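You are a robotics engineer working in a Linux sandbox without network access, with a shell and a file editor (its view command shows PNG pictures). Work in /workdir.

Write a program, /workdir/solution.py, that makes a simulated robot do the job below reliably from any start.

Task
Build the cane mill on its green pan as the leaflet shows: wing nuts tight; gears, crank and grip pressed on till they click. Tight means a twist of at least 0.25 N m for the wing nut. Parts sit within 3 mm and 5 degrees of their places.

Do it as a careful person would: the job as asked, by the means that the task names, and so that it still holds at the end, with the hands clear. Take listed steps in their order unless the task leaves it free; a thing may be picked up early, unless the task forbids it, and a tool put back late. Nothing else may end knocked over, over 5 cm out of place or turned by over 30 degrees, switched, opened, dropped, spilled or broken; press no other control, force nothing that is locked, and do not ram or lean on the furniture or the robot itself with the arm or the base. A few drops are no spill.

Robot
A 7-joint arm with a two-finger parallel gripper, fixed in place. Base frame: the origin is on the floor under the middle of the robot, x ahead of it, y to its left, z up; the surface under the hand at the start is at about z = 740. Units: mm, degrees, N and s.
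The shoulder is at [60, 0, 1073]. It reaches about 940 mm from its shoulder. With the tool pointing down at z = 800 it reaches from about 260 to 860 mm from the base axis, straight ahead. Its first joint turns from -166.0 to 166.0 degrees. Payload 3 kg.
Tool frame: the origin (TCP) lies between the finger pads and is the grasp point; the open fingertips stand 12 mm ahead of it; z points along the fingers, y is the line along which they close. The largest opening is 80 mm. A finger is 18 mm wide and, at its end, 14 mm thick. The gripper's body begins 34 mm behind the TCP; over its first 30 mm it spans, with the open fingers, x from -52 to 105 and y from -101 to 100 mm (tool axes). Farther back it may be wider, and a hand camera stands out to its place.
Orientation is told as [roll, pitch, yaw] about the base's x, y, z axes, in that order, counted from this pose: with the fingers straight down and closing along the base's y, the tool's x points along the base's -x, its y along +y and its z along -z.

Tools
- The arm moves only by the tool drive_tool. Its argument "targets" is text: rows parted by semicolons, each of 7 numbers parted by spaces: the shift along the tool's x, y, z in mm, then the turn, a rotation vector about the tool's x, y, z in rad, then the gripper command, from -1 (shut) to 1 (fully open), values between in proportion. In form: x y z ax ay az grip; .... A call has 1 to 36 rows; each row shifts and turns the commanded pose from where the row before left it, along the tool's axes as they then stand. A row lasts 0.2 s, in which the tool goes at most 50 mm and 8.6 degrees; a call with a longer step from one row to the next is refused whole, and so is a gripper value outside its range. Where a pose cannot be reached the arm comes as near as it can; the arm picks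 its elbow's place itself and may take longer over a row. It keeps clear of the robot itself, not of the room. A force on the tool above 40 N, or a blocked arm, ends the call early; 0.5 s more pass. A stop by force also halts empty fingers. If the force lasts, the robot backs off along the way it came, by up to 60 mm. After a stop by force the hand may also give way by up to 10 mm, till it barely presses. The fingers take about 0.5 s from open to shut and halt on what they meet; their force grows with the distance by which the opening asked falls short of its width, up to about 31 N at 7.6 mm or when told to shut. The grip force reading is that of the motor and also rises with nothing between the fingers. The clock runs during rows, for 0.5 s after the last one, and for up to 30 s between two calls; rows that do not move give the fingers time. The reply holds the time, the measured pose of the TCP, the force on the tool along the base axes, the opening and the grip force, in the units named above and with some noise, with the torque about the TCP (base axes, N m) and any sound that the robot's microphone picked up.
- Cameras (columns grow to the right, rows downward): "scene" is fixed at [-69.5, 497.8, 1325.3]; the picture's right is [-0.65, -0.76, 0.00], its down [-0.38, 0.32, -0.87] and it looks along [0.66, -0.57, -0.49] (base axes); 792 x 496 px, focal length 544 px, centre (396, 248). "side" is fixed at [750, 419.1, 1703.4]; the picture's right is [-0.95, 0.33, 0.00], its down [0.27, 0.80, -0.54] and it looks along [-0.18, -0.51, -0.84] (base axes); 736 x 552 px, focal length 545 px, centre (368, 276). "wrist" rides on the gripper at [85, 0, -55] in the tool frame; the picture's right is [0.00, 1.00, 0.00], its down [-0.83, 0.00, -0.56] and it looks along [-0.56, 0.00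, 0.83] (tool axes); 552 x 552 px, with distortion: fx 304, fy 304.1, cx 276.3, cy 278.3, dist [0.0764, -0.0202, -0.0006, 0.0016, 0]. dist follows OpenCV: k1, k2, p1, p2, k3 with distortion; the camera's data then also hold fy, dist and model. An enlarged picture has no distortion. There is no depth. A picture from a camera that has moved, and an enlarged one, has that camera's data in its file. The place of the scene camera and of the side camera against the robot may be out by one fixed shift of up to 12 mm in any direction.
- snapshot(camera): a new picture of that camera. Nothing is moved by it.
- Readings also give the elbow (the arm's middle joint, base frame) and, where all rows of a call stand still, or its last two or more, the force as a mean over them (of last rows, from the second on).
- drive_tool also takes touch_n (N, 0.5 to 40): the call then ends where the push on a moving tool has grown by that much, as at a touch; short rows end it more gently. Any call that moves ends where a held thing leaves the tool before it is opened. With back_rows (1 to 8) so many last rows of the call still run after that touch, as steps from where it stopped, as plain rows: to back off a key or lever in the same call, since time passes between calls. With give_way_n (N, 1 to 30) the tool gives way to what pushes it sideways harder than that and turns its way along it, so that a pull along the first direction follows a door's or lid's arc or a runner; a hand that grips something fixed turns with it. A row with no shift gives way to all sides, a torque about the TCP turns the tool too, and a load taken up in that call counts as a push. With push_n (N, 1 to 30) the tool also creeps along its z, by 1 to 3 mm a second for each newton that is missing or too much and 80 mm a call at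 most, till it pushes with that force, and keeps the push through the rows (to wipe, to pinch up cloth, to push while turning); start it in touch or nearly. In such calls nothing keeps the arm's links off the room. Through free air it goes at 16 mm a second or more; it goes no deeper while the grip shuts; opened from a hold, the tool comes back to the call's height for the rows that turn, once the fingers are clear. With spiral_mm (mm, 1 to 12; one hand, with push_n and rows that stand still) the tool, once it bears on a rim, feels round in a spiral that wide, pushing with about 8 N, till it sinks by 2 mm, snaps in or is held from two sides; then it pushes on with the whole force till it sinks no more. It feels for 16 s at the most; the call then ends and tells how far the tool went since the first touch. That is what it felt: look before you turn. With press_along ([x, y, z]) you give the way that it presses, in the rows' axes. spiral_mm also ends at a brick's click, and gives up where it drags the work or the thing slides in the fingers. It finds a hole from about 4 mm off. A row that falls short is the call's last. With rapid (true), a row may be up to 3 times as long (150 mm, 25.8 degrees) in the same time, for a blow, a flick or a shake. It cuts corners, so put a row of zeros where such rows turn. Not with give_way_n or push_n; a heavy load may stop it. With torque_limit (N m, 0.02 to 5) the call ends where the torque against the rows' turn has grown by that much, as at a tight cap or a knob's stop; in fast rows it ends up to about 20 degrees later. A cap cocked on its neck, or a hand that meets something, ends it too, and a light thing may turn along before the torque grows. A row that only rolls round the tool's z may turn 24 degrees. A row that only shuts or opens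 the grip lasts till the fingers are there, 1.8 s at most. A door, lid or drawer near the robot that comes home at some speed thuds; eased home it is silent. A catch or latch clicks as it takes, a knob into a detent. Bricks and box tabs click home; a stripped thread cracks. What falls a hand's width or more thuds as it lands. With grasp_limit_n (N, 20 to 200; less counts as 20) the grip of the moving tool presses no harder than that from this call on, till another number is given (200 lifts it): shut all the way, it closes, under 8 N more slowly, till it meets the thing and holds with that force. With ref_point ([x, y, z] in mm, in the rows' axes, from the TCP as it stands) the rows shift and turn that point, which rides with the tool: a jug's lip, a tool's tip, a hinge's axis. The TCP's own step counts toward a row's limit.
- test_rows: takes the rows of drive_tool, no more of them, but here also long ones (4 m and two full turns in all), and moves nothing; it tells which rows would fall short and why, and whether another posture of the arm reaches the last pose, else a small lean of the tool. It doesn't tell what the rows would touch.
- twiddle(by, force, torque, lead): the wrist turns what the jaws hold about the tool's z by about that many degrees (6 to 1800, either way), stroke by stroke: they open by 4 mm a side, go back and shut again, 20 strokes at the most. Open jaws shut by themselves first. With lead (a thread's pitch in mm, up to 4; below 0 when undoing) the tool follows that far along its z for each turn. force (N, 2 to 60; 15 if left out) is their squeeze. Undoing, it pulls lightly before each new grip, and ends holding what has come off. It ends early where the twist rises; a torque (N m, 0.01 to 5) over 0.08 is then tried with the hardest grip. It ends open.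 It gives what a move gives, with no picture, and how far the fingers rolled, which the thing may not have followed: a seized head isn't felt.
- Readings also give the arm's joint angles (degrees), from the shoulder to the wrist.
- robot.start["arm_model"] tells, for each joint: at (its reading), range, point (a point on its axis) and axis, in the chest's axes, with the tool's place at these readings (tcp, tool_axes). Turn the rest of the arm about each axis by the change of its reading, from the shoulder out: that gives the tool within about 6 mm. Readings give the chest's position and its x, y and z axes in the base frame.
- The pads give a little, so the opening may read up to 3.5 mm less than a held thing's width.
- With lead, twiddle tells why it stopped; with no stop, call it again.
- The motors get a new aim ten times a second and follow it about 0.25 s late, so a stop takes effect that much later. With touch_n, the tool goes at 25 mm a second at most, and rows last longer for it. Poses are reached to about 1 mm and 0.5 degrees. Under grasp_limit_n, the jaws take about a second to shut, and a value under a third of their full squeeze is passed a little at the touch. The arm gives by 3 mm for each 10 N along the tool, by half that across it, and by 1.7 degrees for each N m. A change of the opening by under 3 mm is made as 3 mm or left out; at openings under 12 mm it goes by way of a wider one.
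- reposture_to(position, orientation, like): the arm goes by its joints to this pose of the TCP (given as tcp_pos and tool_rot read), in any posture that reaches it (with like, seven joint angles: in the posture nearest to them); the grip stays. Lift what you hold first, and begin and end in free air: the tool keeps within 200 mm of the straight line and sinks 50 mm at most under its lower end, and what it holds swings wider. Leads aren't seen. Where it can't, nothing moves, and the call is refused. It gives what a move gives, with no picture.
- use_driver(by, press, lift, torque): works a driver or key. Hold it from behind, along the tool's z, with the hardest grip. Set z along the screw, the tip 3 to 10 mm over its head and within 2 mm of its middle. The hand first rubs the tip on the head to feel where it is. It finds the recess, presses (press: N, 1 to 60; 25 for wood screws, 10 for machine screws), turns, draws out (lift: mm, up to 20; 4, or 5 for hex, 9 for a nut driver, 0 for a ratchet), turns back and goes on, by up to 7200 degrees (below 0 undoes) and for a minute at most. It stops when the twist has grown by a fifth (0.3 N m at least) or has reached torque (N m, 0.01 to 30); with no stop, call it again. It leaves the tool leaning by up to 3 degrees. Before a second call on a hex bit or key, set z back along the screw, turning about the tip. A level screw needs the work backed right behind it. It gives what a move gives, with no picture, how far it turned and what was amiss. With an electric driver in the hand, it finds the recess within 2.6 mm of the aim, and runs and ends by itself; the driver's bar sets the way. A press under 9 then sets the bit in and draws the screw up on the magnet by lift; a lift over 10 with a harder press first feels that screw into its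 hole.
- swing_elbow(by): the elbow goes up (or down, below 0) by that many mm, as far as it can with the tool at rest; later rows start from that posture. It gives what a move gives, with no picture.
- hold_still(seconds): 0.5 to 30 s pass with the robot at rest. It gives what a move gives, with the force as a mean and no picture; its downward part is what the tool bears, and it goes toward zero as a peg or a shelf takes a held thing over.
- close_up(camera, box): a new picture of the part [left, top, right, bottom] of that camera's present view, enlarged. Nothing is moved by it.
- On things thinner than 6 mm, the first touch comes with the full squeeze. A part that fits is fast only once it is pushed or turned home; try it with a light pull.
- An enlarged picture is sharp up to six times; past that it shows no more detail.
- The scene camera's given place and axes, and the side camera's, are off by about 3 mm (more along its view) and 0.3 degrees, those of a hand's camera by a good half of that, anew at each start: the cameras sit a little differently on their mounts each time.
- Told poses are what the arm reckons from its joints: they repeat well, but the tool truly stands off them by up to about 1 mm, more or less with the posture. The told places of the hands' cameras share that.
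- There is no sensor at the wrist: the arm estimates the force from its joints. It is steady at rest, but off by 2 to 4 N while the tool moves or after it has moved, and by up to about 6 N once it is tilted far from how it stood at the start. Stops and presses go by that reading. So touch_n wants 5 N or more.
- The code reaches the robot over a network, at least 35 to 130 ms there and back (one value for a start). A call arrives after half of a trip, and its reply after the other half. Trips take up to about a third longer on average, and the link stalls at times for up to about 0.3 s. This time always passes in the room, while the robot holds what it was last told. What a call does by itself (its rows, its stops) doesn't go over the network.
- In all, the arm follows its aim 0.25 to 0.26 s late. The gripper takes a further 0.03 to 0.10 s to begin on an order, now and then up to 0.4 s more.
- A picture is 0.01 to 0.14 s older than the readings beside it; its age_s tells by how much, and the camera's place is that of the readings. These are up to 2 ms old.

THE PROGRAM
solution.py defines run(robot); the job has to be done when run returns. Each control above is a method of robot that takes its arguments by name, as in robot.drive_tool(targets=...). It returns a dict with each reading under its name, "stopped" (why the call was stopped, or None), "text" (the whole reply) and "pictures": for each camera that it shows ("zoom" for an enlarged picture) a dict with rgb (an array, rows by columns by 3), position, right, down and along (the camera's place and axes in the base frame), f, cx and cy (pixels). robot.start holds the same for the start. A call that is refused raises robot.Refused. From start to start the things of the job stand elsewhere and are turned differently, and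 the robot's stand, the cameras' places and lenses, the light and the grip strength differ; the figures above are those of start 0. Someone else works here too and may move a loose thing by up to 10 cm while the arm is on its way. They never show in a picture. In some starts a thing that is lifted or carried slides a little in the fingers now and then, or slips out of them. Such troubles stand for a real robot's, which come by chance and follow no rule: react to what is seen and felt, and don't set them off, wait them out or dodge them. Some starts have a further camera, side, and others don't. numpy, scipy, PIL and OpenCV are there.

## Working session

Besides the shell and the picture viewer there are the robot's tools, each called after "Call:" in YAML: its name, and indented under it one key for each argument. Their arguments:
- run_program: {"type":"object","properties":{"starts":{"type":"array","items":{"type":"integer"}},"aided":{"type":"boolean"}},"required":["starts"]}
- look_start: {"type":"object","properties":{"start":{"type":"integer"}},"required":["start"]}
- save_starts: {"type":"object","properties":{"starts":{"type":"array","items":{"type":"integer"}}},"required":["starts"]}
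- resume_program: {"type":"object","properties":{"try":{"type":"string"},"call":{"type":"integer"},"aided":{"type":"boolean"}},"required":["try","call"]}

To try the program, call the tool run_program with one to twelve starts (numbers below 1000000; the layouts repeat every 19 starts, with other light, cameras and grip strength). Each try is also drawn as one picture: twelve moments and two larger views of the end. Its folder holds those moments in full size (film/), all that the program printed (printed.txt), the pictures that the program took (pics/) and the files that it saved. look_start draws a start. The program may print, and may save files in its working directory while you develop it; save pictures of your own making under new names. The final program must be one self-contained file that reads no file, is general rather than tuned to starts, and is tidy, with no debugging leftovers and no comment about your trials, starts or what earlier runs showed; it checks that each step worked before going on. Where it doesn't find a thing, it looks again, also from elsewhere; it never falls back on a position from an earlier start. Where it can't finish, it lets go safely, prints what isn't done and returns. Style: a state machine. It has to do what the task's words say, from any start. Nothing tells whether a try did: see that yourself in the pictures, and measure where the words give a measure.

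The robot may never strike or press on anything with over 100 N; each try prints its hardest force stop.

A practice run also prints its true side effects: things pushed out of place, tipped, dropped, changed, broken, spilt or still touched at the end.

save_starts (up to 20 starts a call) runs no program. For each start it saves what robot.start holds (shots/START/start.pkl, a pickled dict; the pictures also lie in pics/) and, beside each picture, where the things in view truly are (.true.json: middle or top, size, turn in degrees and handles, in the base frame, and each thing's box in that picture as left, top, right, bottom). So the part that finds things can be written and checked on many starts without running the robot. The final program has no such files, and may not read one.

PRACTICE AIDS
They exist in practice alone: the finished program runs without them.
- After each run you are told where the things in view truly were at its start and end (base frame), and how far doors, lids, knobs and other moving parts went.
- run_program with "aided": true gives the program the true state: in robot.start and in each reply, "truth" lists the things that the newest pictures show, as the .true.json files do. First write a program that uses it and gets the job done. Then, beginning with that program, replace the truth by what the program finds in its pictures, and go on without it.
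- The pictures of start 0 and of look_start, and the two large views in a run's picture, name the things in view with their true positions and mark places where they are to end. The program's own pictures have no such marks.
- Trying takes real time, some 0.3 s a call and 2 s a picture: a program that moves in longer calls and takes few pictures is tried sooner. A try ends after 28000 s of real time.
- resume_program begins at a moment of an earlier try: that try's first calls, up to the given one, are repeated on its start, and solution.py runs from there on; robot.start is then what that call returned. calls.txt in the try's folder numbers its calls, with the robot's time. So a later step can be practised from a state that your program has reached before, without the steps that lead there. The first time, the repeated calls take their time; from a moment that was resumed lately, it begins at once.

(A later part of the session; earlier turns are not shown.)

View /workdir/runs/049_start150/film.png

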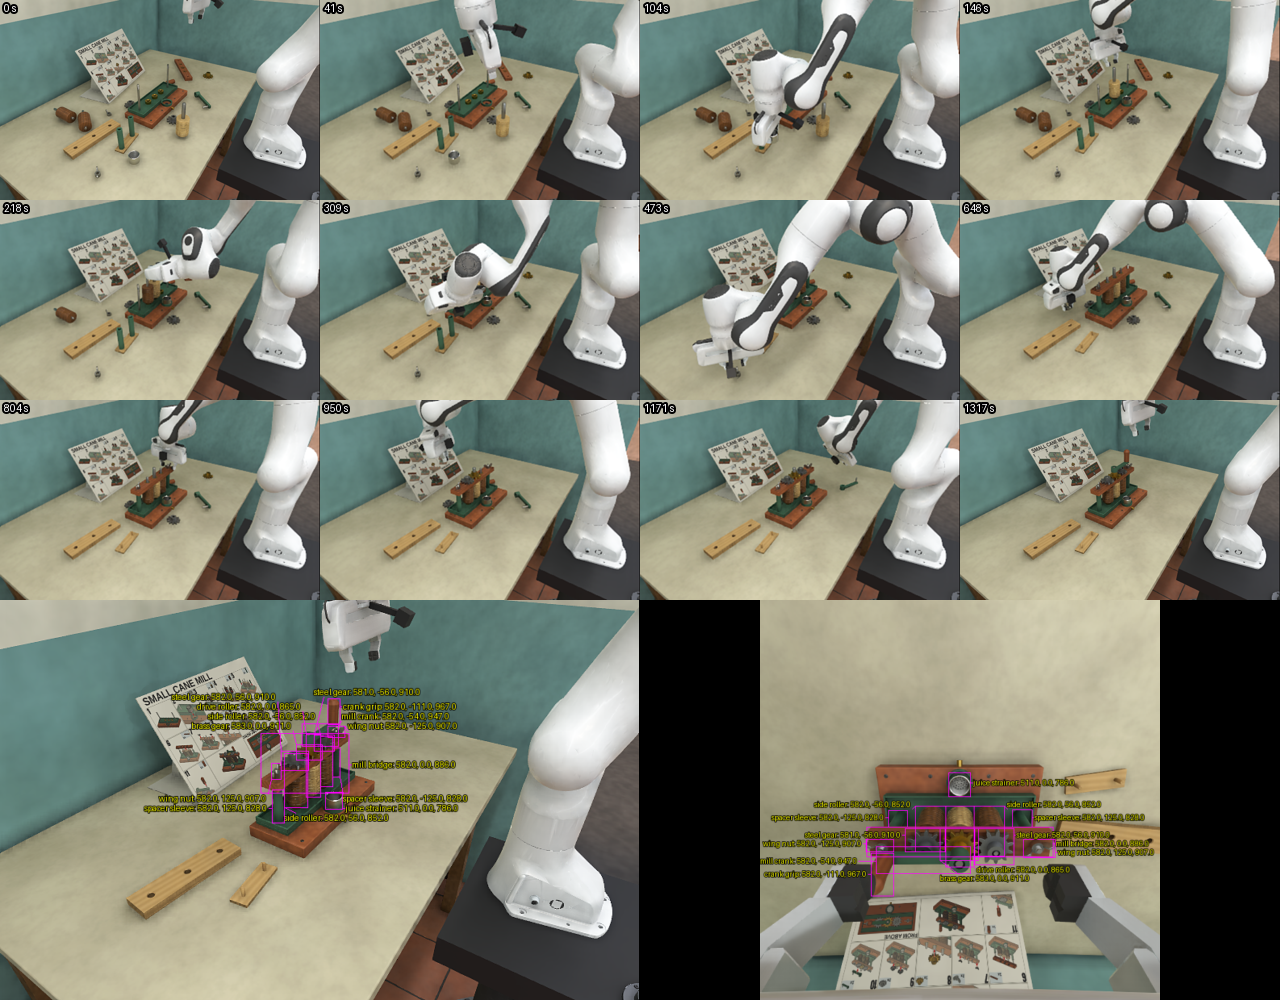

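```bash
cd /workdir && sed -n 1,700p solution.py
```

```text
"""Builds the small cane mill on its green pan, in the order of the leaflet.

Poses are 4 x 4 matrices; units are mm, degrees, N and s.
"""
import collections
import functools
import itertools
import math

import cv2
import numpy as np
from scipy.spatial import cKDTree
from scipy.spatial.transform import Rotation

TABLE_Z = 740.0
X, Y, Z = np.eye(3)


# ---------------------------------------------------------------- poses

def pose(rot=None, at=(0, 0, 0)):
    T = np.eye(4)
    if rot is not None:
        T[:3, :3] = rot
    T[:3, 3] = at
    return T


def shift(x, y, z):
    return pose(at=(x, y, z))


def turn(axis, degrees):
    return pose(Rotation.from_rotvec(np.asarray(axis) * math.radians(degrees)).as_matrix())


def screw(v):
    """Pose from a shift (mm) and a rotation vector (rad)."""
    return pose(Rotation.from_rotvec(v[3:]).as_matrix(), v[:3])


def unscrew(T):
    return np.r_[T[:3, 3], Rotation.from_matrix(T[:3, :3]).as_rotvec()]


def inverse(T):
    return pose(T[:3, :3].T, -T[:3, :3].T @ T[:3, 3])


def carry(T, points):
    return np.asarray(points) @ T[:3, :3].T + T[:3, 3]


def unit(v):
    v = np.asarray(v, float)
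    return v / np.maximum(np.linalg.norm(v, axis=-1, keepdims=True), 1e-9)


def heading(v):
    return math.degrees(math.atan2(v[1], v[0]))


def wrap(degrees, period=360.0):
    return (degrees + period / 2) % period - period / 2


def angle(a, b):
    return math.degrees(math.acos(np.clip(unit(a) @ unit(b), -1, 1)))


def raised(T, dz):
    return shift(0, 0, dz) @ T


def about(point, T):
    """The turn T, made about a point instead of the origin."""
    return pose(at=point) @ T @ pose(at=-np.asarray(point))


def swing(a, b):
    """The least turn that takes direction a to direction b."""
    return turn(unit(np.cross(a, b)), angle(a, b))


def gap(A, B):
    """Distance and angle between two poses."""
    v = unscrew(inverse(A) @ B)
    return np.linalg.norm(v[:3]), math.degrees(np.linalg.norm(v[3:]))


# ---------------------------------------------------------------- shapes

TABLE, RED, PALE, GREEN, BRASS, GREY, OTHER = range(7)


def circle(r, z, x=0.0, y=0.0, n=32):
    a = np.arange(n) * 2 * np.pi / n
    return np.column_stack([x + r * np.cos(a), y + r * np.sin(a), np.full(n, float(z))])


class Solid:
    """A convex body stretched over rings of corners that run anticlockwise."""

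    def __init__(self, colour, rings, place=np.eye(4), outline=True):
        self.colour, self.outline = colour, outline
        self.rings = v = carry(place, np.array(rings, float))
        w = np.roll(v, -1, 1)
        sides = unit(np.cross(w[:-1] + w[1:] - v[:-1] - v[1:], v[1:] + w[1:] - v[:-1] - w[:-1]))
        cap = np.broadcast_to(place[:3, 2], (1,) + v.shape[1:])
        faces = np.concatenate([-cap, sides, cap])
        rims = np.stack([v, w, faces[:-1], faces[1:]], 2)
        seams = np.stack([v[:-1], v[1:], np.roll(sides, 1, 1), sides], 2)
        self.edges = np.concatenate([rims.reshape(-1, 4, 3), seams.reshape(-1, 4, 3)])
        self.normals = np.vstack([sides.reshape(-1, 3), -cap[0, :1], cap[0, :1]])
        self.corners = v.reshape(-1, 3)
        self.offsets = (self.corners @ self.normals.T).max(0)

    def distance(self, points):
        return (points @ self.normals.T - self.offsets).max(-1)

    def skin(self, spacing):
        """Points spread over the surface."""
        v, middle = self.rings, self.rings.mean(1, keepdims=True)
        rings = [middle[0] + 0 * v[0], *v, middle[-1] + 0 * v[-1]]
        points = []
        for a, b in zip(rings[:-1], rings[1:]):
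            for t in np.linspace(0, 1, int(np.linalg.norm(b - a, axis=1).max() / spacing) + 2):
                ring = a + t * (b - a)
                step = np.roll(ring, -1, 0) - ring
                s = np.linspace(0, 1, int(np.linalg.norm(step, axis=1).max() / spacing) + 2)
                points.append((ring + s[:, None, None] * step).reshape(-1, 3))
        points = np.vstack(points)
        return points[np.unique(np.round(points / (0.7 * spacing)), axis=0, return_index=True)[1]]


def lathe(colour, profile, x=0.0, y=0.0, n=32, **more):
    return Solid(colour, [circle(r, z, x, y, n) for r, z in profile], **more)


def prism(colour, polygon, z0, z1, **more):
    return Solid(colour, [[(x, y, z) for x, y in polygon] for z in (z0, z1)], **more)


def block(colour, x0, x1, y0, y1, z0, z1, **more):
    return prism(colour, [(x0, y0), (x1, y0), (x1, y1), (x0, y1)], z0, z1, **more)


def rim(r, z, x=0.0, y=0.0, facing=1.0):
    """The edge of a hole or a mark on a level face."""
    v = circle(r, z, x, y)
    normal = np.broadcast_to(facing * Z, v.shape)
    return np.stack([v, np.roll(v, -1, 0), normal, normal], 1)


class Shape:
    """A rigid thing made of convex solids, with the edges that a picture can show of it."""

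    def __init__(self, solids, rims=(), spacing=2.0):
        self.solids = solids
        self.normals = np.vstack([s.normals for s in solids]).astype(np.float32)
        self.offsets = np.concatenate([s.offsets for s in solids]).astype(np.float32)
        self.starts = np.cumsum([0] + [len(s.offsets) for s in solids[:-1]])
        self.corners = np.vstack([s.corners for s in solids])
        low, high = self.corners.min(0), self.corners.max(0)
        self.middle, self.size = (low + high) / 2, high - low
        self.box = np.array(list(itertools.product(*zip(low, high))))
        self.radius = np.linalg.norm(self.corners - self.middle, axis=1).max()
        found = [self._sample(s.edges, spacing, s) for s in solids if s.outline]
        found += [self._sample(r, spacing, None) for r in rims]
        if found:
            self.points, self.tangents, self.left, self.right, self.sharp = (
                np.concatenate(column) for column in zip(*found))
        self._skins = {}

    def _sample(self, edges, spacing, solid):
        count = (np.linalg.norm(edges[:, 1] - edges[:, 0], axis=1) / spacing + 0.863).astype(int)
        count = np.maximum(count, 1)
        a, b, left, right = np.repeat(edges, count, 0).transpose(1, 0, 2)
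        t = np.concatenate([(np.arange(n) + 0.5) / n for n in count])
        points = a + t[:, None] * (b - a)
        keep = np.ones(len(points), bool)
        for other in self.solids:
            if solid is not None and other is not solid and other.colour == solid.colour:
                keep &= other.distance(points) > 0.05
        sharp = (np.sum(left * right, 1) < 0.75) | (solid is None)
        return points[keep], unit(b - a)[keep], left[keep], right[keep], sharp[keep]

    def skin(self, spacing):
        if spacing not in self._skins:
            self._skins[spacing] = np.vstack([s.skin(spacing) for s in self.solids])
        return self._skins[spacing]

    def distance(self, points):
        """Distance of points from the shape: never too large, below 0 inside."""
        planes = points.astype(np.float32) @ self.normals.T - self.offsets
        return np.maximum.reduceat(planes, self.starts, 1).min(1)

    def hides(self, points, eye):
        """Which of the points lie behind the shape, seen from the eye."""
        rays = eye - points
        t = np.clip(np.sum((self.middle - points) * rays, 1) / np.sum(rays * rays, 1), 0, 1)
        near = np.linalg.norm(points + t[:, None] * rays - self.middle, axis=1) < self.radius
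        hidden = np.zeros(len(points), bool)
        if near.any():
            a = points[near].astype(np.float32) @ self.normals.T - self.offsets + 0.25
            b = rays[near].astype(np.float32) @ self.normals.T
            t = -a / np.where(np.abs(b) < 1e-6, 1e-6, b)
            enter = np.maximum.reduceat(np.where(b <= -1e-6, t, 0), self.starts, 1)
            leave = np.minimum.reduceat(np.where(b > -1e-6, t, 1), self.starts, 1)
            hidden[near] = (np.maximum(enter, 0) < np.minimum(leave, 1)).any(1)
        return hidden

    def contour(self, eye):
        """Indices of the edge points that face the eye as a corner or an outline."""
        rays = unit(eye - self.points)
        left, right = np.sum(self.left * rays, 1), np.sum(self.right * rays, 1)
        return np.flatnonzero(np.where(self.sharp, np.maximum(left, right) > 0.03, left * right < 0))


# ---------------------------------------------------------------- the hand

POINTING_DOWN = np.diag([-1.0, 1.0, -1.0])
OPEN = 80.0
PAD_MIDDLE = 3.0

# Boxes (x0, x1, y0, y1, z0, z1) in the tool frame, mirrored in y; a finger's y counts from its pad.
BODY_BOXES = np.array([(-19, 19, -101, 101, -45, -34), (-22, 22, -103, 103, -90, -45),
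                       (-32, 32, -103, 103, -155, -88), (-55, -28, -18, 18, -130, -43),
                       (72, 109, -15, 15, -130, -47), (30, 80, -8, 8, -130, -65),
                       (-46, 46, -46, 46, -290, -105)], np.float32)
FINGER_BOXES = np.array([(-6.5, 6.5, 0, 15, 9, 12), (-9, 9, 0, 15, -6, 9.5), (-10, 10, 7, 21, -15, -6),
                         (-10.5, 10.5, 11, 27, -34, -15)], np.float32)

# Balls around the forearm and the wrist: (distance back along the forearm, offset along the wrist's axis, radius).
FOREARM = np.array([(0, -15, 58), (0, 45, 55), (0, 95, 56), (65, 85, 54), (130, 60, 58), (190, 25, 64), (260, 0, 66)])


def tool_pose(at, yaw=0.0, pitch=0.0, roll=0.0):
    return pose(Rotation.from_euler("xyz", (roll, pitch, yaw), degrees=True).as_matrix() @ POINTING_DOWN, at)


def box_distance(points, boxes):
    """Distance of each point from the nearest box."""
    outside = np.maximum(np.maximum(boxes[:, ::2] - points[:, None], points[:, None] - boxes[:, 1::2]), 0)
    return np.sqrt(np.einsum("ijk,ijk->ij", outside, outside).min(1))


def hand_clearance(tools, widths, play, points, far=30.0):
    """Room (up to far) between the points and, at each tool pose, the hand's body and its fingers.

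    The fingers move between the widths and an opening that is wider by play.
    """
    body, fingers = np.full((2, len(tools)), far)
    boxes = FINGER_BOXES + np.float32([0, 0, 0, play / 2, 0, 0])
    points = points.astype(np.float32)
    for first in range(0, len(tools), 64):
        some = tools[first:first + 64].astype(np.float32)
        local = points @ some[:, :3, :3] - some[:, None, :3, 3] @ some[:, :3, :3]
        x, y, z = local[..., 0], np.abs(local[..., 1]), local[..., 2]
        i, j = np.nonzero((x > -55 - far) & (x < 109 + far) & (y < 103 + far) & (z < far - 34))
        np.minimum.at(body, first + i, box_distance(local[i, j], BODY_BOXES))
        i, j = np.nonzero((np.abs(x) < 11 + far) & (y < 67 + far) & (z > -34 - far) & (z < 12 + far))
        beside = np.column_stack([x[i, j], y[i, j] - widths[first + i] / 2, z[i, j]])
        np.minimum.at(fingers, first + i, box_distance(beside, boxes))
    return body, fingers


def hand_height(tools, openings):
    """Height of the lowest corner of the hand's body, and of its fingers, at each tool pose."""
    up = tools[:, 2, :3]

    def lowest(boxes, up):
        return np.minimum(up[:, None] * boxes[:, ::2], up[:, None] * boxes[:, 1::2]).sum(2).min(1)

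    lower = np.column_stack([up[:, 0], -np.abs(up[:, 1]), up[:, 2]])
    return (tools[:, 2, 3] + lowest(BODY_BOXES, up),
            tools[:, 2, 3] + lowest(FINGER_BOXES, lower) + lower[:, 1] * openings / 2)


@functools.lru_cache(None)
def hand_shape(opening):
    """The fingers, a little enlarged, and the front of the hand, as they hide things from its camera."""
    boxes = FINGER_BOXES + (-1, 1, opening / 2 - 0.5, opening / 2 + 1, -1, 1)
    return Shape([block(OTHER, *box, place=turn(Z, side), outline=False) for box in boxes for side in (0, 180)]
                 + [block(OTHER, -17, 17, -101, 101, -45, -34.5, outline=False)])


# ---------------------------------------------------------------- the things on the table

TEETH = 11
BUSHING_X, STUD_X, RING_Y, PIN_X, BOARD_HEIGHT = 56.0, 125.0, -71.0, 111.0, 7.8
ALONG_X = turn(Z, 90) @ turn(X, 90)


def base_shape(walls):
    """The mill's base; without its walls only the crisp edges are left."""
    plain = dict(outline=walls)
    solids = [block(GREEN, -155, 155, -46, 46, 29, 40, outline=False),
              block(RED, -169.5, 169.5, -99.5, 54.8, 0, 29, **plain),
              block(GREEN, -155, 155, 42.5, 46, 29, 49, **plain),
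              lathe(GREEN, [(27, 30), (27, 42)], y=RING_Y)]
    for side in (-1, 1):
        solids += [block(GREEN, *sorted((side * 151.5, side * 155)), -42.3, 42.3, 29, 49, **plain),
                   block(GREEN, *sorted((side * 12, side * 155)), -46, -42.5, 29, 49, **plain),
                   lathe(GREY, [(5, 40), (5, 174), (4, 176)], side * STUD_X, n=24)]
    bushings = (-BUSHING_X, 0, BUSHING_X)
    solids += [lathe(BRASS, [(15, 40), (15, 54)], x) for x in bushings]
    screws = [rim(4, 30.8, x, -82) for x in (-150, -60, 60, 150)]
    return Shape(solids, [rim(8.1, 54, x) for x in bushings] + [rim(23.3, 42, y=RING_Y)] + screws)


def leaflet_shape():
    """The leaning card with its prop, the boxes ruled on it and its most colourful drawings."""
    lean = turn(X, 90 - 28)
    drawings = [[(-89, 39), (-16, 11), (7, 31), (-3, 69), (-70, 87)]]
    drawings += [[(x - 35, y + 8), (x + 17, y - 11), (x + 34, y), (x + 22, y + 12), (x - 22, y + 22)]
                 for x in (-162, -81, 0, 81, 162) for y in (112, 201)]
    rules = [((-202, y), (202, y)) for y in (8, 97, 186)] + [((x, 97), (x, 270)) for x in (-121.3, -40.5, 40.5, 121.3)]
    return Shape([block(GREY, -210.5, 210.5, 0, 297, -1.5, 0, place=lean),
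                  prism(OTHER, [(8, 0), (160, 0), (136, 242)], -170, 170, place=ALONG_X, outline=False),
                  block(RED, 52, 192, 16.5, 81, 0, 0.3, place=lean)]
                 + [prism(RED, corners, 0, 0.3, place=lean, outline=False) for corners in drawings],
                 [carry(lean, [[(*a, 0.4), (*b, 0.4), Z, Z] for a, b in rules])], 4)


def roller_shape(colour, radius, length):
    return Shape([lathe(colour, [(26, 12), (27, 13.5), (27, 90.5), (26, 92)]),
                  lathe(GREY, [(4.4, 0), (6, 2.5), (6, 14)]),
                  lathe(GREY, [(radius, 90), (radius, length - 4), (radius - 2.4, length)])])


def bridge_shape():
    holes = [(10.5, 0)] + [(r, side * x) for side in (-1, 1) for r, x in ((8.6, BUSHING_X), (7.3, STUD_X))]
    rings = [(14.5, 0), (12.5, -BUSHING_X), (12.5, BUSHING_X)]
    return Shape([block(RED, -149.9, 149.9, -22.9, 22.9, 0.2, 19.8)],
                 [rim(r, 20, x) for r, x in holes + rings] + [rim(r, 0, x, facing=-1) for r, x in holes])


def nut_shape():
    wing = [(9, 2.6), (17.4, 5.8), (24.3, 14.9), (21.8, 22.5), (15.3, 22.3), (9, 13.2)]
    wings = [prism(GREY, wing, -1.9, 1.9, place=turn(Z, side) @ turn(X, 90)) for side in (0, 180)]
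    return Shape([lathe(GREY, [(10, 0), (10, 12.2)])] + wings, [rim(5.3, 12.2), rim(6.2, 0, facing=-1)], 1.0)


def gear_shape(colour, radius, height):
    tooth = [(21, -3.3), (27.6, -2.75), (31.5, -1), (31.5, 1), (27.6, 2.75), (21, 3.3)]
    teeth = [prism(colour, tooth, 0, 10, place=turn(Z, k * 360 / TEETH)) for k in range(TEETH)]
< truncated lines 348-420 >
...same spot, when let go at T just above z = 0."""
        rest = min(self.landings, key=lambda landing: angle(landing[1][2, :3], T[2, :3]))[0]
        return shift(*carry(T, self.shape.middle)[:2], 0) @ self.laid(swing(T[:3, :3] @ rest[2, :3], Z) @ T)

    def grasps(self):
        return self.holds(self.pinches)

    def rough_grasps(self):
        return self.holds(self.pinches + self.tugs)

    def holds(self, pinches):
        """Tool poses in the thing's frame at which only the pads touch it, their widths and reluctance."""
        skin, found = self.shape.skin(2.5), []
        leans = np.array([turn(Y, a) @ pose(POINTING_DOWN) @ shift(0, 0, -PAD_MIDDLE) for a in np.arange(0, 360, 7.5)])
        for x, z, width, directions, reluctance in pinches:
            free = None
            for direction in directions:
                tools = shift(x, 0, z) @ direction @ leans
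                if free is None or directions is not ALL_ROUND:
                    free = np.ones(len(tools), bool)
                    for back, wider in ((0, 2.5), (10, 8), (20, 8), (35, 8)):
                        body, fingers = hand_clearance(tools @ shift(0, 0, -back), np.full(len(tools), width + wider),
                                                       0, skin, 4)
                        free &= (body > 2.5) & (fingers > 0.4)
                found += [(tool, width, reluctance) for tool in tools[free]]
        return tuple(np.array(column) for column in zip(*found))


UP, SIDE, DOWN = np.eye(4), turn(Y, 90), turn(X, 180)
ALL_ROUND = [turn(Z, k * 180 / TEETH) for k in range(2 * TEETH)]
ACROSS, ALONG, ENDWAYS = [UP, turn(Z, 180)], [turn(Z, 90), turn(Z, -90)], [turn(X, 90), turn(X, -90)]
BY_THE_TIPS = [turn(Z, roll) @ shift(0, y, 0) @ along for roll in (0, 15, -15) for y in (2, -2) for along in ALONG]
TUG = 10.0


def round_pinches(width, heights, reluctance=0.0):
    return [(0, z, width, ALL_ROUND, reluctance + 0.2 * i) for i, z in enumerate(heights)]


def gear_kind(name, count, colour, radius, height):
    pinches = round_pinches(26, (20, 22.5, 25)) + round_pinches(63, (7, 12), 2) + [(0, height / 2, height, ENDWAYS, 2)]
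    propped = turn(Y, 90 + math.degrees(math.atan2(18, height - 10)))
    return Kind(name, count, gear_shape(colour, radius, height), [UP, DOWN, SIDE, propped], TEETH, pinches, (1.5, 0, 8))


BASE = Kind("base", 1, base_shape(True), [UP], 1)
BASE_EDGES = base_shape(False)
LEAFLET = Kind("leaflet", 1, leaflet_shape(), [UP], 1)
RACK = Kind("roller rack", 1, Shape([block(PALE, -120, 120, -30, 30, 0, 18.8)]), [UP], 2,
            [(x, 12, 60, ACROSS, 0) for x in (-75, -40, 40, 75)], (1.6, 0, 9))
BOARD = Kind("peg board", 1, Shape([block(PALE, -60, 60, -20, 20, 0, BOARD_HEIGHT)] + [
    lathe(OTHER, [(4.5, 7), (4.5, 28)], x, n=12, outline=False) for x in (-40, 40)]), [UP], 2)
STRAINER = Kind("strainer", 1, Shape([lathe(GREY, [(19.5, 0), (21, 1.6), (21, 32)])], [rim(18, 32)], 1.5),
                [UP, SIDE, DOWN], 0, round_pinches(42, (25, 20, 16, 10)) + [(0, 16, 32, ENDWAYS, 2)], (0.5, 0, 12))
DRIVE_ROLLER = Kind("drive roller", 1, roller_shape(PALE, 8, 165), [UP, SIDE], 0,
                    round_pinches(16, (140, 152, 124, 108)) + round_pinches(54, (80, 66, 52, 38, 24), 0.8),
                    (2.5, 0, 68), round_pinches(12, (2, 0, -3), TUG))
SIDE_ROLLER = Kind("side roller", 2, roller_shape(RED, 6, 140), [UP, SIDE], 0,
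                   round_pinches(12, (126, 132, 116, 106)) + round_pinches(54, (80, 66, 52, 38, 24), 0.8),
                   (2, 0, 60), round_pinches(12, (2, 0, -3), TUG))
SLEEVE = Kind("sleeve", 2, Shape([lathe(GREEN, [(11, 0), (11, 96)])], bore(7.5, 96), 1.5), [UP, SIDE], 0,
              round_pinches(22, (92, 84, 66, 48)) + round_pinches(22, (4, 12, 30)), (0.5, 0, 48), reversible=True)
BRIDGE = Kind("bridge", 1, bridge_shape(), [UP, DOWN, turn(X, 90), turn(X, -90)], 2,
              [(x, z, 46, ACROSS, abs(x) / 40 + abs(z - 12) / 10)
               for x in (-80, -37, -20, 0, 20, 37, 80) for z in (12, 16, 8)]
              + [(x, 10, 20, ENDWAYS, 2) for x in (-28, 28)],
              (1.8, 0, 10), [(x, 12, 46, ACROSS, TUG) for x in (-130, -105, 105, 130)])
NUT = Kind("wing nut", 2, nut_shape(), [UP, turn(X, 127), *[turn(X, 90) @ turn(Z, a) for a in (0, 17, -17)], DOWN], 2,
           [(0, z, 20, ACROSS, abs(z - 11.5)) for z in (11.5, 13, 9.5, 6)]
           + [(0, 15, 48.6, ALONG, 3), (0, 15, 48.6, BY_THE_TIPS, 4), (0, 10, 48.6, BY_THE_TIPS, 4.5)], (0.3, 0, 8))
BRASS_GEAR = gear_kind("brass gear", 1, BRASS, 8.3, 28)
STEEL_GEAR = gear_kind("steel gear", 2, GREY, 6.3, 25)
CRANK = Kind("crank", 1, crank_shape(), [UP, turn(Y, 3) @ turn(X, 90), turn(Y, 3) @ turn(X, -90)], 1,
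             [(0, 12, 30, ACROSS, 0), (0, 15, 30, ACROSS, 0.3), (45, 10.5, 18, ACROSS, 1.5)]
             + [(PIN_X, z, 8, ALONG, 0.6) for z in (27, 33)] + [(0, z, 30, ALONG, 1) for z in (22, 25)]
             + [(x, 6, 12, ENDWAYS, 1) for x in (30, 48, 70, 92)] + [(0, 11, 22, ENDWAYS, 1.5)], (1.5, 48, 9))
GRIP = Kind("grip", 1, grip_shape(), [UP, turn(Y, 88), DOWN], 0,
            round_pinches(29.5, (49,)) + round_pinches(26, (24, 14), 0.3) + [(0, 29, 58, ENDWAYS, 2)], (0.3, 0, 31),
            round_pinches(26, (2,), TUG))
KINDS = [BASE, BRIDGE, RACK, DRIVE_ROLLER, SIDE_ROLLER, CRANK, BOARD, SLEEVE,
         BRASS_GEAR, STEEL_GEAR, GRIP, STRAINER, NUT]


# ---------------------------------------------------------------- pictures

class Picture:
    """An undistorted picture with its camera's pose as told by the robot, and as corrected."""

    def __init__(self, data, tool=None, opening=None, correction=None):
        axes = Rotation.from_matrix(np.column_stack([data["right"], data["down"], data["along"]]))
        self.told = pose(axes.as_matrix(), data["position"])
        self.camera = self.told if correction is None else self.told @ correction
        self.f, self.centre = data["f"], np.array([data["cx"], data["cy"]]) - 0.5
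        self.tool, self.opening = tool, opening
        self.rgb = np.ascontiguousarray(data["rgb"])
        self.size = np.array(self.rgb.shape[1::-1])
        self._tones = None

    @property
    def eye(self):
        return self.camera[:3, 3]

    @property
    def tones(self):
        """Brightness and two colour differences of each pixel."""
        if self._tones is None:
            r, g, b = cv2.GaussianBlur(self.rgb.astype(np.float32), (0, 0), 0.9).transpose(2, 0, 1)
            self._tones = np.dstack([(r + 2 * g + b) / 4, r - g, b - g])
        return self._tones

    def project(self, points):
        local = (np.asarray(points) - self.eye) @ self.camera[:3, :3]
        return self.centre + self.f * local[..., :2] / np.maximum(local[..., 2:], 5.0)

    def shows(self, pixels, margin=0):
        return np.all((pixels >= margin) & (pixels <= self.size - 1 - margin), -1)

    def rays(self, pixels):
        return (np.asarray(pixels, float) - self.centre) / self.f @ self.camera[:3, :2].T + self.camera[:3, 2]

    def ground(self, pixels, z):
        """Where the rays through these pixels meet the level z."""
        rays = self.rays(pixels)
        return self.eye + rays * ((z - self.eye[2]) / np.minimum(rays[..., 2:], -1e-3))

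    def mask(self, solids, T):
        mask = np.zeros(self.rgb.shape[:2], np.uint8)
        for solid in solids:
            pixels = np.clip(self.project(carry(T, solid.corners)), -4000, 4000)
            cv2.fillConvexPoly(mask, cv2.convexHull((pixels * 8).astype(np.int32)), 1, shift=3)
        return mask

    def silhouette(self, shape, T, colour=None):
        return self.mask([solid for solid in shape.solids if colour in (None, solid.colour)], T)

    def render(self, known, floor):
        """The depth and the material that each pixel should show, going by the table and the known shapes."""
        rays = self.rays(np.indices(self.size).T)
        depth = (floor - self.eye[2]) / np.minimum(rays[..., 2], -1e-3)
        material = np.full(depth.shape, TABLE, np.uint8)
        for shape, T in known:
            for solid in shape.solids:
                inside = self.mask([solid], T) > 0
                slopes = rays[inside] @ T[:3, :3] @ solid.normals.T
                heights = solid.normals @ carry(inverse(T), self.eye) - solid.offsets
                entry = np.full(depth.shape, np.inf)
                entry[inside] = np.where(slopes < -0.02, heights / np.maximum(-slopes, 0.02), 0).max(1)
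                material[entry < depth] = OTHER if shape is LEAFLET.shape else solid.colour
                depth = np.minimum(depth, entry)
        return depth, material


# ---------------------------------------------------------------- fitting shapes to edges

EDGE_WEIGHTS = np.array([1.0, 1.5, 1.5], np.float32)
EDGE_FLOOR = 0.009


class Trace:
    """The visible edge points of a shape in one picture, and the picture's edges beside them."""

    def __init__(self, picture, shape, T, reach, hiders=(), most=400):
        self.picture = picture
        eye = carry(inverse(T), picture.eye)
        index = shape.contour(eye)
        pixels = picture.project(carry(T, shape.points[index]))
        index = index[picture.shows(pixels, 4)]
        if len(index) > 2 * most:
            index = index[np.linspace(0, len(index) - 1, 2 * most).astype(int)]
        index = index[~shape.hides(shape.points[index], eye)]
        for other, place in hiders:
            back = inverse(place)
            index = index[~other.hides(carry(back @ T, shape.points[index]), carry(back, picture.eye))]
        world = carry(T, shape.points[index])
        pixels = picture.project(world)
        along = picture.project(world + shape.tangents[index] @ T[:3, :3].T) - pixels
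        scale = picture.f / np.maximum((world - picture.eye) @ picture.camera[:3, 2], 5.0)
        keep = np.linalg.norm(along, axis=1) > 0.15 * scale
        self.index, self.pixels, self.scale = index[keep], pixels[keep], scale[keep]
        self.points = shape.points[self.index]
        along = unit(along[keep])
        self.across = along[:, ::-1] * (1, -1)
        self.found, self.strength = np.zeros((2, len(self.index), 3))
        if len(self.index):
            self._search(along, reach)

    def _search(self, along, reach):
        """Finds the three clearest edges across each point, as offsets in pixels."""
        half = int(np.clip(reach * np.median(self.scale), 3, 60)) + 2
        steps = np.arange(-half, half + 1)
        profile = 0
        for side in (-1.5, 0, 1.5):
            grid = (self.pixels + side * along)[:, None] + steps[:, None] * self.across[:, None]
            profile = profile + cv2.remap(self.picture.tones, grid.astype(np.float32), None,
                                          cv2.INTER_LINEAR, borderMode=cv2.BORDER_REPLICATE)
        slope = np.linalg.norm((profile[:, 2:] - profile[:, :-2]) * EDGE_WEIGHTS, axis=2) / 6
        before, here, after = slope[:, :-2], slope[:, 1:-1], slope[:, 2:]
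        contrast = here / (profile[:, 2:-2, 0] / 3 + 30)
        grain = 1.5 * np.percentile(slope, 25, axis=1, keepdims=True)
        peaks = np.where((here > before) & (here >= after) & (here > grain) & (contrast > EDGE_FLOOR), contrast, 0)
        offsets = steps[2:-2] + (before - after) / np.minimum(2 * (before - 2 * here + after), -1e-9)
        best = np.argsort(-peaks, 1)[:, :3]
        self.found = np.take_along_axis(offsets, best, 1)
        self.strength = np.minimum(np.take_along_axis(peaks, best, 1) / (4 * EDGE_FLOOR), 1)

    def offsets(self, pixels):
        return np.sum((pixels - self.pixels) * self.across, -1)

    def misfit(self, T, width):
        """Distance (mm) of each point from the edge that suits it best, and that edge's weight."""
        error = (self.offsets(self.picture.project(carry(T, self.points)))[:, None] - self.found)
        error = error / self.scale[:, None]
        width = np.maximum(width, 0.6 / self.scale)[:, None]
        weight = self.strength / (1 + (error / width) ** 2) ** 2
        rows, best = np.arange(len(error)), weight.argmax(1)
        return error[rows, best], weight[rows, best]

    def gradient(self, T):
        """How each misfit changes with a shift of its point, in the base frame."""
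        rays = carry(T, self.points) - self.picture.eye
        axes = self.picture.camera[:3, :3]
        across = self.across @ axes[:, :2].T
        return across - np.outer(np.sum(across * rays, 1) / (rays @ axes[:, 2]), axes[:, 2])


ON_TABLE = (1e3, 1e3, 0.5, 0.3, 0.3, 1e3)
FREE = (1e3, 1e3, 1e3, 1e3, 1e3, 1e3)


def fit(shape, T, pictures, slack=ON_TABLE, reaches=(6, 3, 1.5), hiders=lambda picture: (), axes=np.eye(3), pivot=None):
    """Pose of a shape that lays its edges on those of the pictures, and how well it does (0 to 1).

    slack tells how far (mm, degrees) the pose is expected to lie from T, along and about the axes,
    at the pivot or else at the shape's middle.
    """
    start, traces = T, []
    anchor = shape.middle if pivot is None else carry(inverse(T), pivot)
    spread = np.minimum(slack, (60, 60, 60, 60, 60, 60)) * np.repeat([1, math.pi / 180], 3)
    prior = np.kron(np.eye(2), axes.T) / spread[:, None]
    for reach in reaches:
        traces = [Trace(p, shape, T, reach, hiders(p)) for p in pictures]
        traces = [t for t in traces if len(t.index)]
        if not traces:
            return T, 0.0
        for width in reach * np.array([0.7, 0.5, 0.35, 0.25, 0.2]):
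            middle = carry(T, anchor)
            drift = np.r_[middle - carry(start, anchor), unscrew(T @ inverse(start))[3:]]
            H, g = prior.T @ prior, prior.T @ prior @ drift
            for trace in traces:
                error, weight = trace.misfit(T, width)
                push = trace.gradient(T)
                J = np.hstack([push, np.cross(carry(T, trace.points) - middle, push)])
                weight = weight * min(1.0, 100 / len(weight)) / (0.5 + width) ** 2
                H, g = H + J.T @ (J * weight[:, None]), g + J.T @ (error * weight)
            T = about(middle, screw(-np.linalg.solve(H, g))) @ T
    return T, agreement(traces, T)


def nudged(T, distance, directions=(0, 180, 90, 270)):
    """The pose shifted over the table, in directions that count from the thing's length."""
    along = heading(T[:, 2] if abs(T[2, 2]) < 0.7 else T[:, 0])
    return [pose(at=carry(turn(Z, along + a), distance * X)) @ T for a in directions]


def agreement(traces, T):
    weights = np.concatenate([t.misfit(T, 0.8)[1] for t in traces])
    return float(weights.sum() / (len(weights) + 10))


# ---------------------------------------------------------------- telling things by their colour

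def chroma(rgb):
    """Logarithms of red over green, blue over green, and green."""
    r, g, b = np.log(cv2.GaussianBlur(rgb.astype(np.float32), (0, 0), 1.0) + 4).transpose(2, 0, 1)
    return r - g, b - g, g


def commonest_tint(picture):
    """The muted colour that fills most of the picture beside the hand."""
```

```bash
cd /workdir && cat src/40_arm.py src/50_scene.py src/55_steps.py
```

```text
# ---------------------------------------------------------------- the arm

class Kinematics:
    """The arm's joints, worked for many poses at once."""

    def __init__(self, start):
        model = start["arm_model"]
        chest = pose(np.array(start["chest axes"], float).T, start["chest position"])
        self.rest = np.radians(model["at"])
        self.low, self.high = np.radians(model["range"]).T
        self.points = carry(chest, model["point"])
        self.axes = unit(np.array(model["axis"]) @ chest[:3, :3].T)
        self.tool = chest @ pose(np.array(model["tool_axes"]).T, model["tcp"])

    def forward(self, q):
        """The points and axes of the joints, and the tool's pose."""
        R, p = np.tile(np.eye(3), (len(q), 1, 1)), np.zeros((len(q), 3))
        points, axes = [], []
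        for point, axis, by in zip(self.points, self.axes, (q - self.rest).T):
            points.append(R @ point + p)
            axes.append(R @ axis)
            K = np.cross(np.eye(3), axis)
            R = R @ (np.eye(3) + np.sin(by)[:, None, None] * K + (1 - np.cos(by))[:, None, None] * (K @ K))
            p = points[-1] - R @ point
        T = np.tile(np.eye(4), (len(q), 1, 1))
        T[:, :3, :3], T[:, :3, 3] = R @ self.tool[:3, :3], R @ self.tool[:3, 3] + p
        return np.stack(points, 1), np.stack(axes, 1), T

    def _converge(self, goals, q, pull, rounds=40):
        """Joint angles near q for the goals, whether they reach them, and how freely the tool moves there."""
        q, lever = q.copy(), 200.0
        middle, half = (self.low + self.high)[:6] / 2, (self.high - self.low)[:6] / 2
        for i in range(rounds):
            points, axes, T = self.forward(q)
            pointing = T[:, :3, 2]
            error = np.hstack([goals[:, :3, 3] - T[:, :3, 3], lever * (goals[:, :3, 2] - pointing)])
            J = np.concatenate([np.cross(axes, T[:, None, :3, 3] - points),
                                lever * np.cross(axes, pointing[:, None])], 2)[:, :6]
            normal = J @ J.transpose(0, 2, 1)
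            drift = -0.4 * ((q[:, :6] - middle) / half) ** 9 - q[:, :6] * (0, 0, 0.3, 0, 0.05, 0)
            drift *= pull * (i < rounds - 10)
            left = error - np.einsum("nij,ni->nj", J, drift)
            damping = (20 + 0.1 * np.sum(error ** 2, 1))[:, None, None] * np.eye(6)
            step = drift + np.linalg.solve(normal + damping, J @ left[..., None])[..., 0]
            q[:, :6] = np.clip(q[:, :6] + np.clip(step, -0.3, 0.3), self.low[:6], self.high[:6])
        roll = np.arctan2(np.sum(goals[:, :3, 0] * T[:, :3, 1], 1), np.sum(goals[:, :3, 0] * T[:, :3, 0], 1))
        centre = (self.low[6] + self.high[6]) / 2
        q[:, 6] = centre + (q[:, 6] + roll - centre + np.pi) % (2 * np.pi) - np.pi
        return q, np.linalg.norm(error, axis=1) < 1.0, np.sqrt(np.abs(np.linalg.eigvalsh(normal)[:, 1]))

    def _strain(self, q, reached, freedom):
        """How awkward each posture is; infinite where it is of no use."""
        margin = np.degrees(np.minimum(q - self.low, self.high - q)).min(1)
        strain = (np.abs(q[:, 2]) + 0.3 * np.abs(q[:, 4]) + np.maximum(0, 20 - margin) / 10
                  + np.maximum(0, 70 - freedom) / 25)
        return np.where(reached & (margin > 4) & (q[:, 3] > math.radians(31)), strain, np.inf)

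    def solve(self, goals):
        """The easiest posture for each tool pose, and its strain."""
        goals = np.asarray(goals).reshape(-1, 4, 4)
        seeds = np.radians([[0, 20, 0, 105, 0, 55, 0], [-20, 20, 30, 105, 70, 60, 0], [20, 20, -30, 105, -70, 60, 0]])
        q = np.tile(seeds, (len(goals), 1))
        q[:, 0] += np.repeat(np.arctan2(goals[:, 1, 3], goals[:, 0, 3] - self.points[0, 0]), len(seeds))
        q, reached, freedom = self._converge(np.repeat(goals, len(seeds), 0), q, 1.0)
        strain = self._strain(q, reached, freedom).reshape(len(goals), -1)
        best = strain.argmin(1)
        return q[np.arange(len(goals)) * len(seeds) + best], strain.min(1)

    @staticmethod
    def track(postures, coarseness=1):
        """The postures passed on the way through the given ones, in steps that move the hand only a little."""
        track = [postures[0][None]]
        for a, b in zip(postures[:-1], postures[1:]):
            count = int(np.abs((b - a) * (900, 900, 600, 600, 400, 400, 330)).sum() / (20 * coarseness)) + 2
            track.append(a + np.linspace(0, 1, count)[1:, None] * (b - a))
        return np.vstack(track)

    def follow(self, goals, q, leap=1.2):
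        """The postures that the arm passes into from q on a short straight way, and their strain."""
        after, reached, freedom = self._converge(np.asarray(goals).reshape(-1, 4, 4), q, 0.2, 24)
        return after, self._strain(after, reached & (np.abs(after - q).max(1) < leap), freedom)


class Arm:
    """The robot's controls, worked in poses, and what it last read."""

    def __init__(self, robot):
        self.robot = robot
        self.kinematics = Kinematics(robot.start)
        self.correction = np.eye(4)
        self.asked, self.sounds = OPEN, ""
        self._read(robot.start)
        self.lens = robot.start["pictures"]["wrist"]
        self.mount = inverse(self.tool) @ Picture(self.lens).told

    def _read(self, reply, aim=None):
        self.reply, self.stopped = reply, reply.get("stopped")
        self.tool = tool_pose(reply["tcp_pos"], *reply["tool_rot"][::-1])
        self.posture = np.radians(reply["joint angles"])
        self.opening = reply["grip_width"]
        self.sounds += f" {reply.get('heard', '')}"
        self.force, self.torque = np.array(reply["contact_force"]), np.array(reply["ft_torque"])
        distance, degrees = (np.inf, np.inf) if aim is None or self.stopped else gap(aim, self.tool)
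        self.aim = aim if distance < 1.3 and degrees < 0.8 else self.tool
        return distance < 4 and degrees < 2

    @property
    def clicked(self):
        """Whether something has clicked home, and not popped off again, since the sounds were cleared."""
        return self.sounds.rfind("snap") > self.sounds.rfind("pop")

    def drive(self, poses, **options):
        """Runs one row for each pose; tells whether the tool got to the last."""
        steps = [unscrew(inverse(a) @ b) for a, b in zip([self.aim] + poses[:-1], poses)]
        rows = "; ".join(" ".join(f"{v:.4f}" for v in (*step, self.asked / 40 - 1)) for step in steps)
        return self._read(self.robot.drive_tool(targets=rows, **options), poses[-1])

    def line(self, goal, speed=150.0, **options):
        """Moves the tool straight to the goal (speed in mm/s); tells whether it got there."""
        distance, degrees = gap(self.aim, goal)
        count = int(max(distance / (0.2 * speed), degrees / 8)) + 1
        start, spin = self.aim, unscrew(inverse(self.aim) @ goal)[3:]
        poses = [pose((start @ screw(np.r_[0, 0, 0, t * spin]))[:3, :3], (1 - t) * start[:3, 3] + t * goal[:3, 3])
                 for t in np.arange(1, count + 1) / count]
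        return all(self.drive(poses[i:i + 36], **options) for i in range(0, count, 36))

    def roll(self, degrees, pace=20.0, sink=0.0, **options):
        """Turns the tool about its own axis (pace in degrees a row); tells whether it got all the way."""
        count = math.ceil(abs(degrees) / pace)
        return self.drive([self.aim @ turn(Z, t * degrees) @ shift(0, 0, t * sink)
                            for t in np.arange(1, count + 1) / count], **options)

    def stay(self, rows=2, **options):
        return self.drive([self.aim] * rows, **options)

    def grip(self, opening):
        self.asked = float(np.clip(opening, 0, OPEN))
        self.stay(1)

    def repose(self, goal, posture):
        """Takes the tool along the way on which the joints turn evenly to the posture; tells whether it got there."""
        fine, way = self.kinematics.forward(self.kinematics.track([self.posture, posture], 0.3))[2], [self.aim]
        for T, following in zip(fine, [*fine[1:], goal]):
            distance, degrees = gap(way[-1], following)
            if distance > 44 or degrees > 8:
                way.append(T)
        way.append(goal)
        arrived = all(self.drive(way[i:i + 36]) for i in range(1, len(way), 36))
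        if self.stopped or arrived and np.abs(self.posture - posture).max() < math.radians(10):
            return arrived
        log("  posture", arrived, np.degrees(self.posture), np.degrees(posture), gap(self.tool, goal))
        angles = Rotation.from_matrix(goal[:3, :3] @ POINTING_DOWN).as_euler("xyz", degrees=True)
        try:
            return self._read(self.robot.reposture_to(position=goal[:3, 3].tolist(), orientation=angles.tolist(),
                                                      like=np.degrees(posture).tolist()), goal)
        except self.robot.Refused:
            return arrived

    def photo(self, points=None):
        """A picture from the hand's camera: all it sees, or enlarged around the points.

        The camera's place is reckoned from the tool's, so that what is seen and where the hand goes agree.
        """
        size = self.lens["rgb"].shape[0]
        corner, side = np.zeros(2), size
        if points is not None:
            local = carry(inverse(self.tool @ self.mount), points)
            flat = np.clip(local[:, :2] / np.maximum(local[:, 2:], 5), -1, 1)
            spread = np.sum(flat ** 2, 1, keepdims=True)
            flat *= 1 + self.lens["dist"][0] * spread + self.lens["dist"][1] * spread ** 2
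            pixels = np.clip(flat * self.lens["f"] + (self.lens["cx"], self.lens["cy"]), 0, size)
            side = int(np.clip(np.ptp(pixels, axis=0).max() * 1.15 + 24, size / 6, size))
            corner = np.clip((pixels.min(0) + pixels.max(0) - side) / 2, 0, size - side)
        reply = self.robot.close_up(camera="wrist", box=[int(v) for v in (*corner, *(corner + side))])
        data = dict(reply["pictures"]["zoom"], position=(self.tool @ self.mount)[:3, 3])
        return Picture(data, self.tool, self.opening, self.correction)


# ---------------------------------------------------------------- what stands where

class Thing:
    def __init__(self, kind, T):
        self.kind, self.shape, self.pose = kind, kind.shape, T
        self.fitted = kind in (BASE, LEAFLET)
        self.picture, self.clear = None, False

    @property
    def middle(self):
        return carry(self.pose, self.shape.middle)

    @property
    def corners(self):
        return carry(self.pose, self.shape.corners)

    @property
    def marks(self):
        """A few points spread over the thing."""
        skin = self.shape.skin(max(4, self.shape.radius // 5))
        return carry(self.pose, skin[::len(skin) // 40 + 1])


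class Scene:
    """The things found so far, the one in the hand, the table, and the spots where things were lost from sight."""

    def __init__(self):
        self.things, self.held, self.in_hand, self.lost = [], None, None, []
        self.floor, self.table = TABLE_Z, np.zeros((0, 1, 2), np.float32)

    def of(self, kind):
        return [t for t in self.things if t.kind is kind]

    def loose(self, kind):
        return [t for t in self.of(kind) if not t.fitted]

    def missing(self):
        return [kind for kind in KINDS if len(self.of(kind)) < kind.count]

    def unexplained(self, colour, spot):
        """Whether a thing of the colour is missing, and no known thing is at the spot."""
        alike = [t for t in self.things if t.kind.colour == colour and not t.fitted]
        return (any(kind.colour == colour for kind in self.missing())
                and all(t.shape.distance(carry(inverse(t.pose), spot[None]))[0] > 8 for t in alike))

    def near_mill(self, point):
        return BASE.shape.distance(carry(inverse(self.mill), np.r_[point[:2], self.floor + 20][None]))[0] < 60

    def forget(self, thing):
        self.things.remove(thing)
        self.lost.append((thing.kind, np.r_[thing.middle[:2], self.floor + 20]))

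    @property
    def mill(self):
        return self.of(BASE)[0].pose

    def support(self, point):
        """Height of the table, or of the peg board, under the point."""
        on_board = any(board.shape.solids[0].distance(carry(inverse(board.pose), point) * (1, 1, 0) + Z) < 0
                       for board in self.of(BOARD))
        return self.floor + BOARD_HEIGHT * on_board

    def cloud(self, skip, fine=True):
        """Points on everything but the skipped thing and the one in the hand."""
        spacing = {True: 4, False: 12}[fine]
        skins = [carry(t.pose, t.shape.skin(max(spacing, t.shape.radius // 25)))
                 for t in self.things if t is not skip and t is not self.held]
        points = np.vstack(skins + [np.zeros((0, 3))])
        return points[points[:, 2] > self.floor + 3]

    def in_the_way(self, picture, skip=None):
        """The shapes that may hide something in the picture."""
        shapes = [(t.shape, t.pose) for t in self.things if t is not skip
                  and (t.middle - picture.eye) @ picture.camera[:3, 2] > 0]
        return shapes + [(hand_shape(round(picture.opening)), picture.tool)]

    def extend_table(self, points):
        self.table = cv2.convexHull(np.vstack([self.table, points[:, None, :2].astype(np.float32)]))

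    def on_table(self, point):
        """How far inside the table's edge the point is."""
        return cv2.pointPolygonTest(self.table, (float(point[0]), float(point[1])), True)


# ---------------------------------------------------------------- the leaflet's steps

class Step:
    """One part and its place in the mill.

    entry is the height above the seat at which the part first meets what takes it, stop the height to which
    it slides freely, and drop the height at which it is let go. fussiness tells how much a leaning hand matters.
    A part that is pressed on has a shoulder (the opening and the height at which the fingertips bear on it),
    and goes on a shaft (the step that brought the shaft, and the shaft's tip in that part's frame).
    stages are the ways of laying the part down to take it anew; letdowns lists those after which it toppled.
    """

    def __init__(self, kind, at, entry, stop=0.0, drop=0.0, aside=0.0, fussiness=1.0, shoulder=None, shaft=None):
        self.kind, self.seat, self.entry, self.stop, self.drop = kind, shift(*at), entry, stop, drop
        self.aside, self.fussiness, self.shoulder, self.shaft = aside, fussiness, shoulder, shaft
        self.rests = kind.rests[1:] if kind in (DRIVE_ROLLER, SIDE_ROLLER) else kind.rests[:3 - (kind.fold == TEETH)]
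        self.spins = np.array(ALL_ROUND if kind is NUT or not kind.fold else
                              [turn(Z, 360 * k / kind.fold) for k in range(kind.fold)])
        self.tries = self.detours = self.searches = 0
        self.thing = self.stages = self.stage = None
        self.letdowns = []


def leaflet_steps():
    sides = (-1, 1)
    pressed = functools.partial(Step, stop=2.5, fussiness=3)
    drive = Step(DRIVE_ROLLER, (0, 0, 42.5), 12)
    rollers = [Step(SIDE_ROLLER, (side * BUSHING_X, 0, 42.5), 12, aside=side * 8) for side in sides]
    crank = pressed(CRANK, (0, 0, 185.8), 22, shoulder=(18, 22), shaft=(drive, (0, 0, 165)))
    return [Step(STRAINER, (0, RING_Y, 30), 12), drive, *rollers,
            *[Step(SLEEVE, (side * STUD_X, 0, 40), 136, drop=10) for side in sides],
            Step(BRIDGE, (0, 0, 136), 72, fussiness=2),
            *[Step(NUT, (side * STUD_X, 0, 155.7), 20, stop=8.5) for side in sides],
            pressed(BRASS_GEAR, (0, 0, 157.2), 50, shoulder=(31, 10), shaft=(drive, (0, 0, 165))),
            *[pressed(STEEL_GEAR, (side * BUSHING_X, 0, 157.2), 25, shoulder=(31, 10), shaft=(roller, (0, 0, 140)))
              for side, roller in zip(sides, rollers)],
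            crank, pressed(GRIP, (PIN_X, 0, 197.6), 30, shoulder=(0, 58), shaft=(crank, (PIN_X, 0, 42)))]
```

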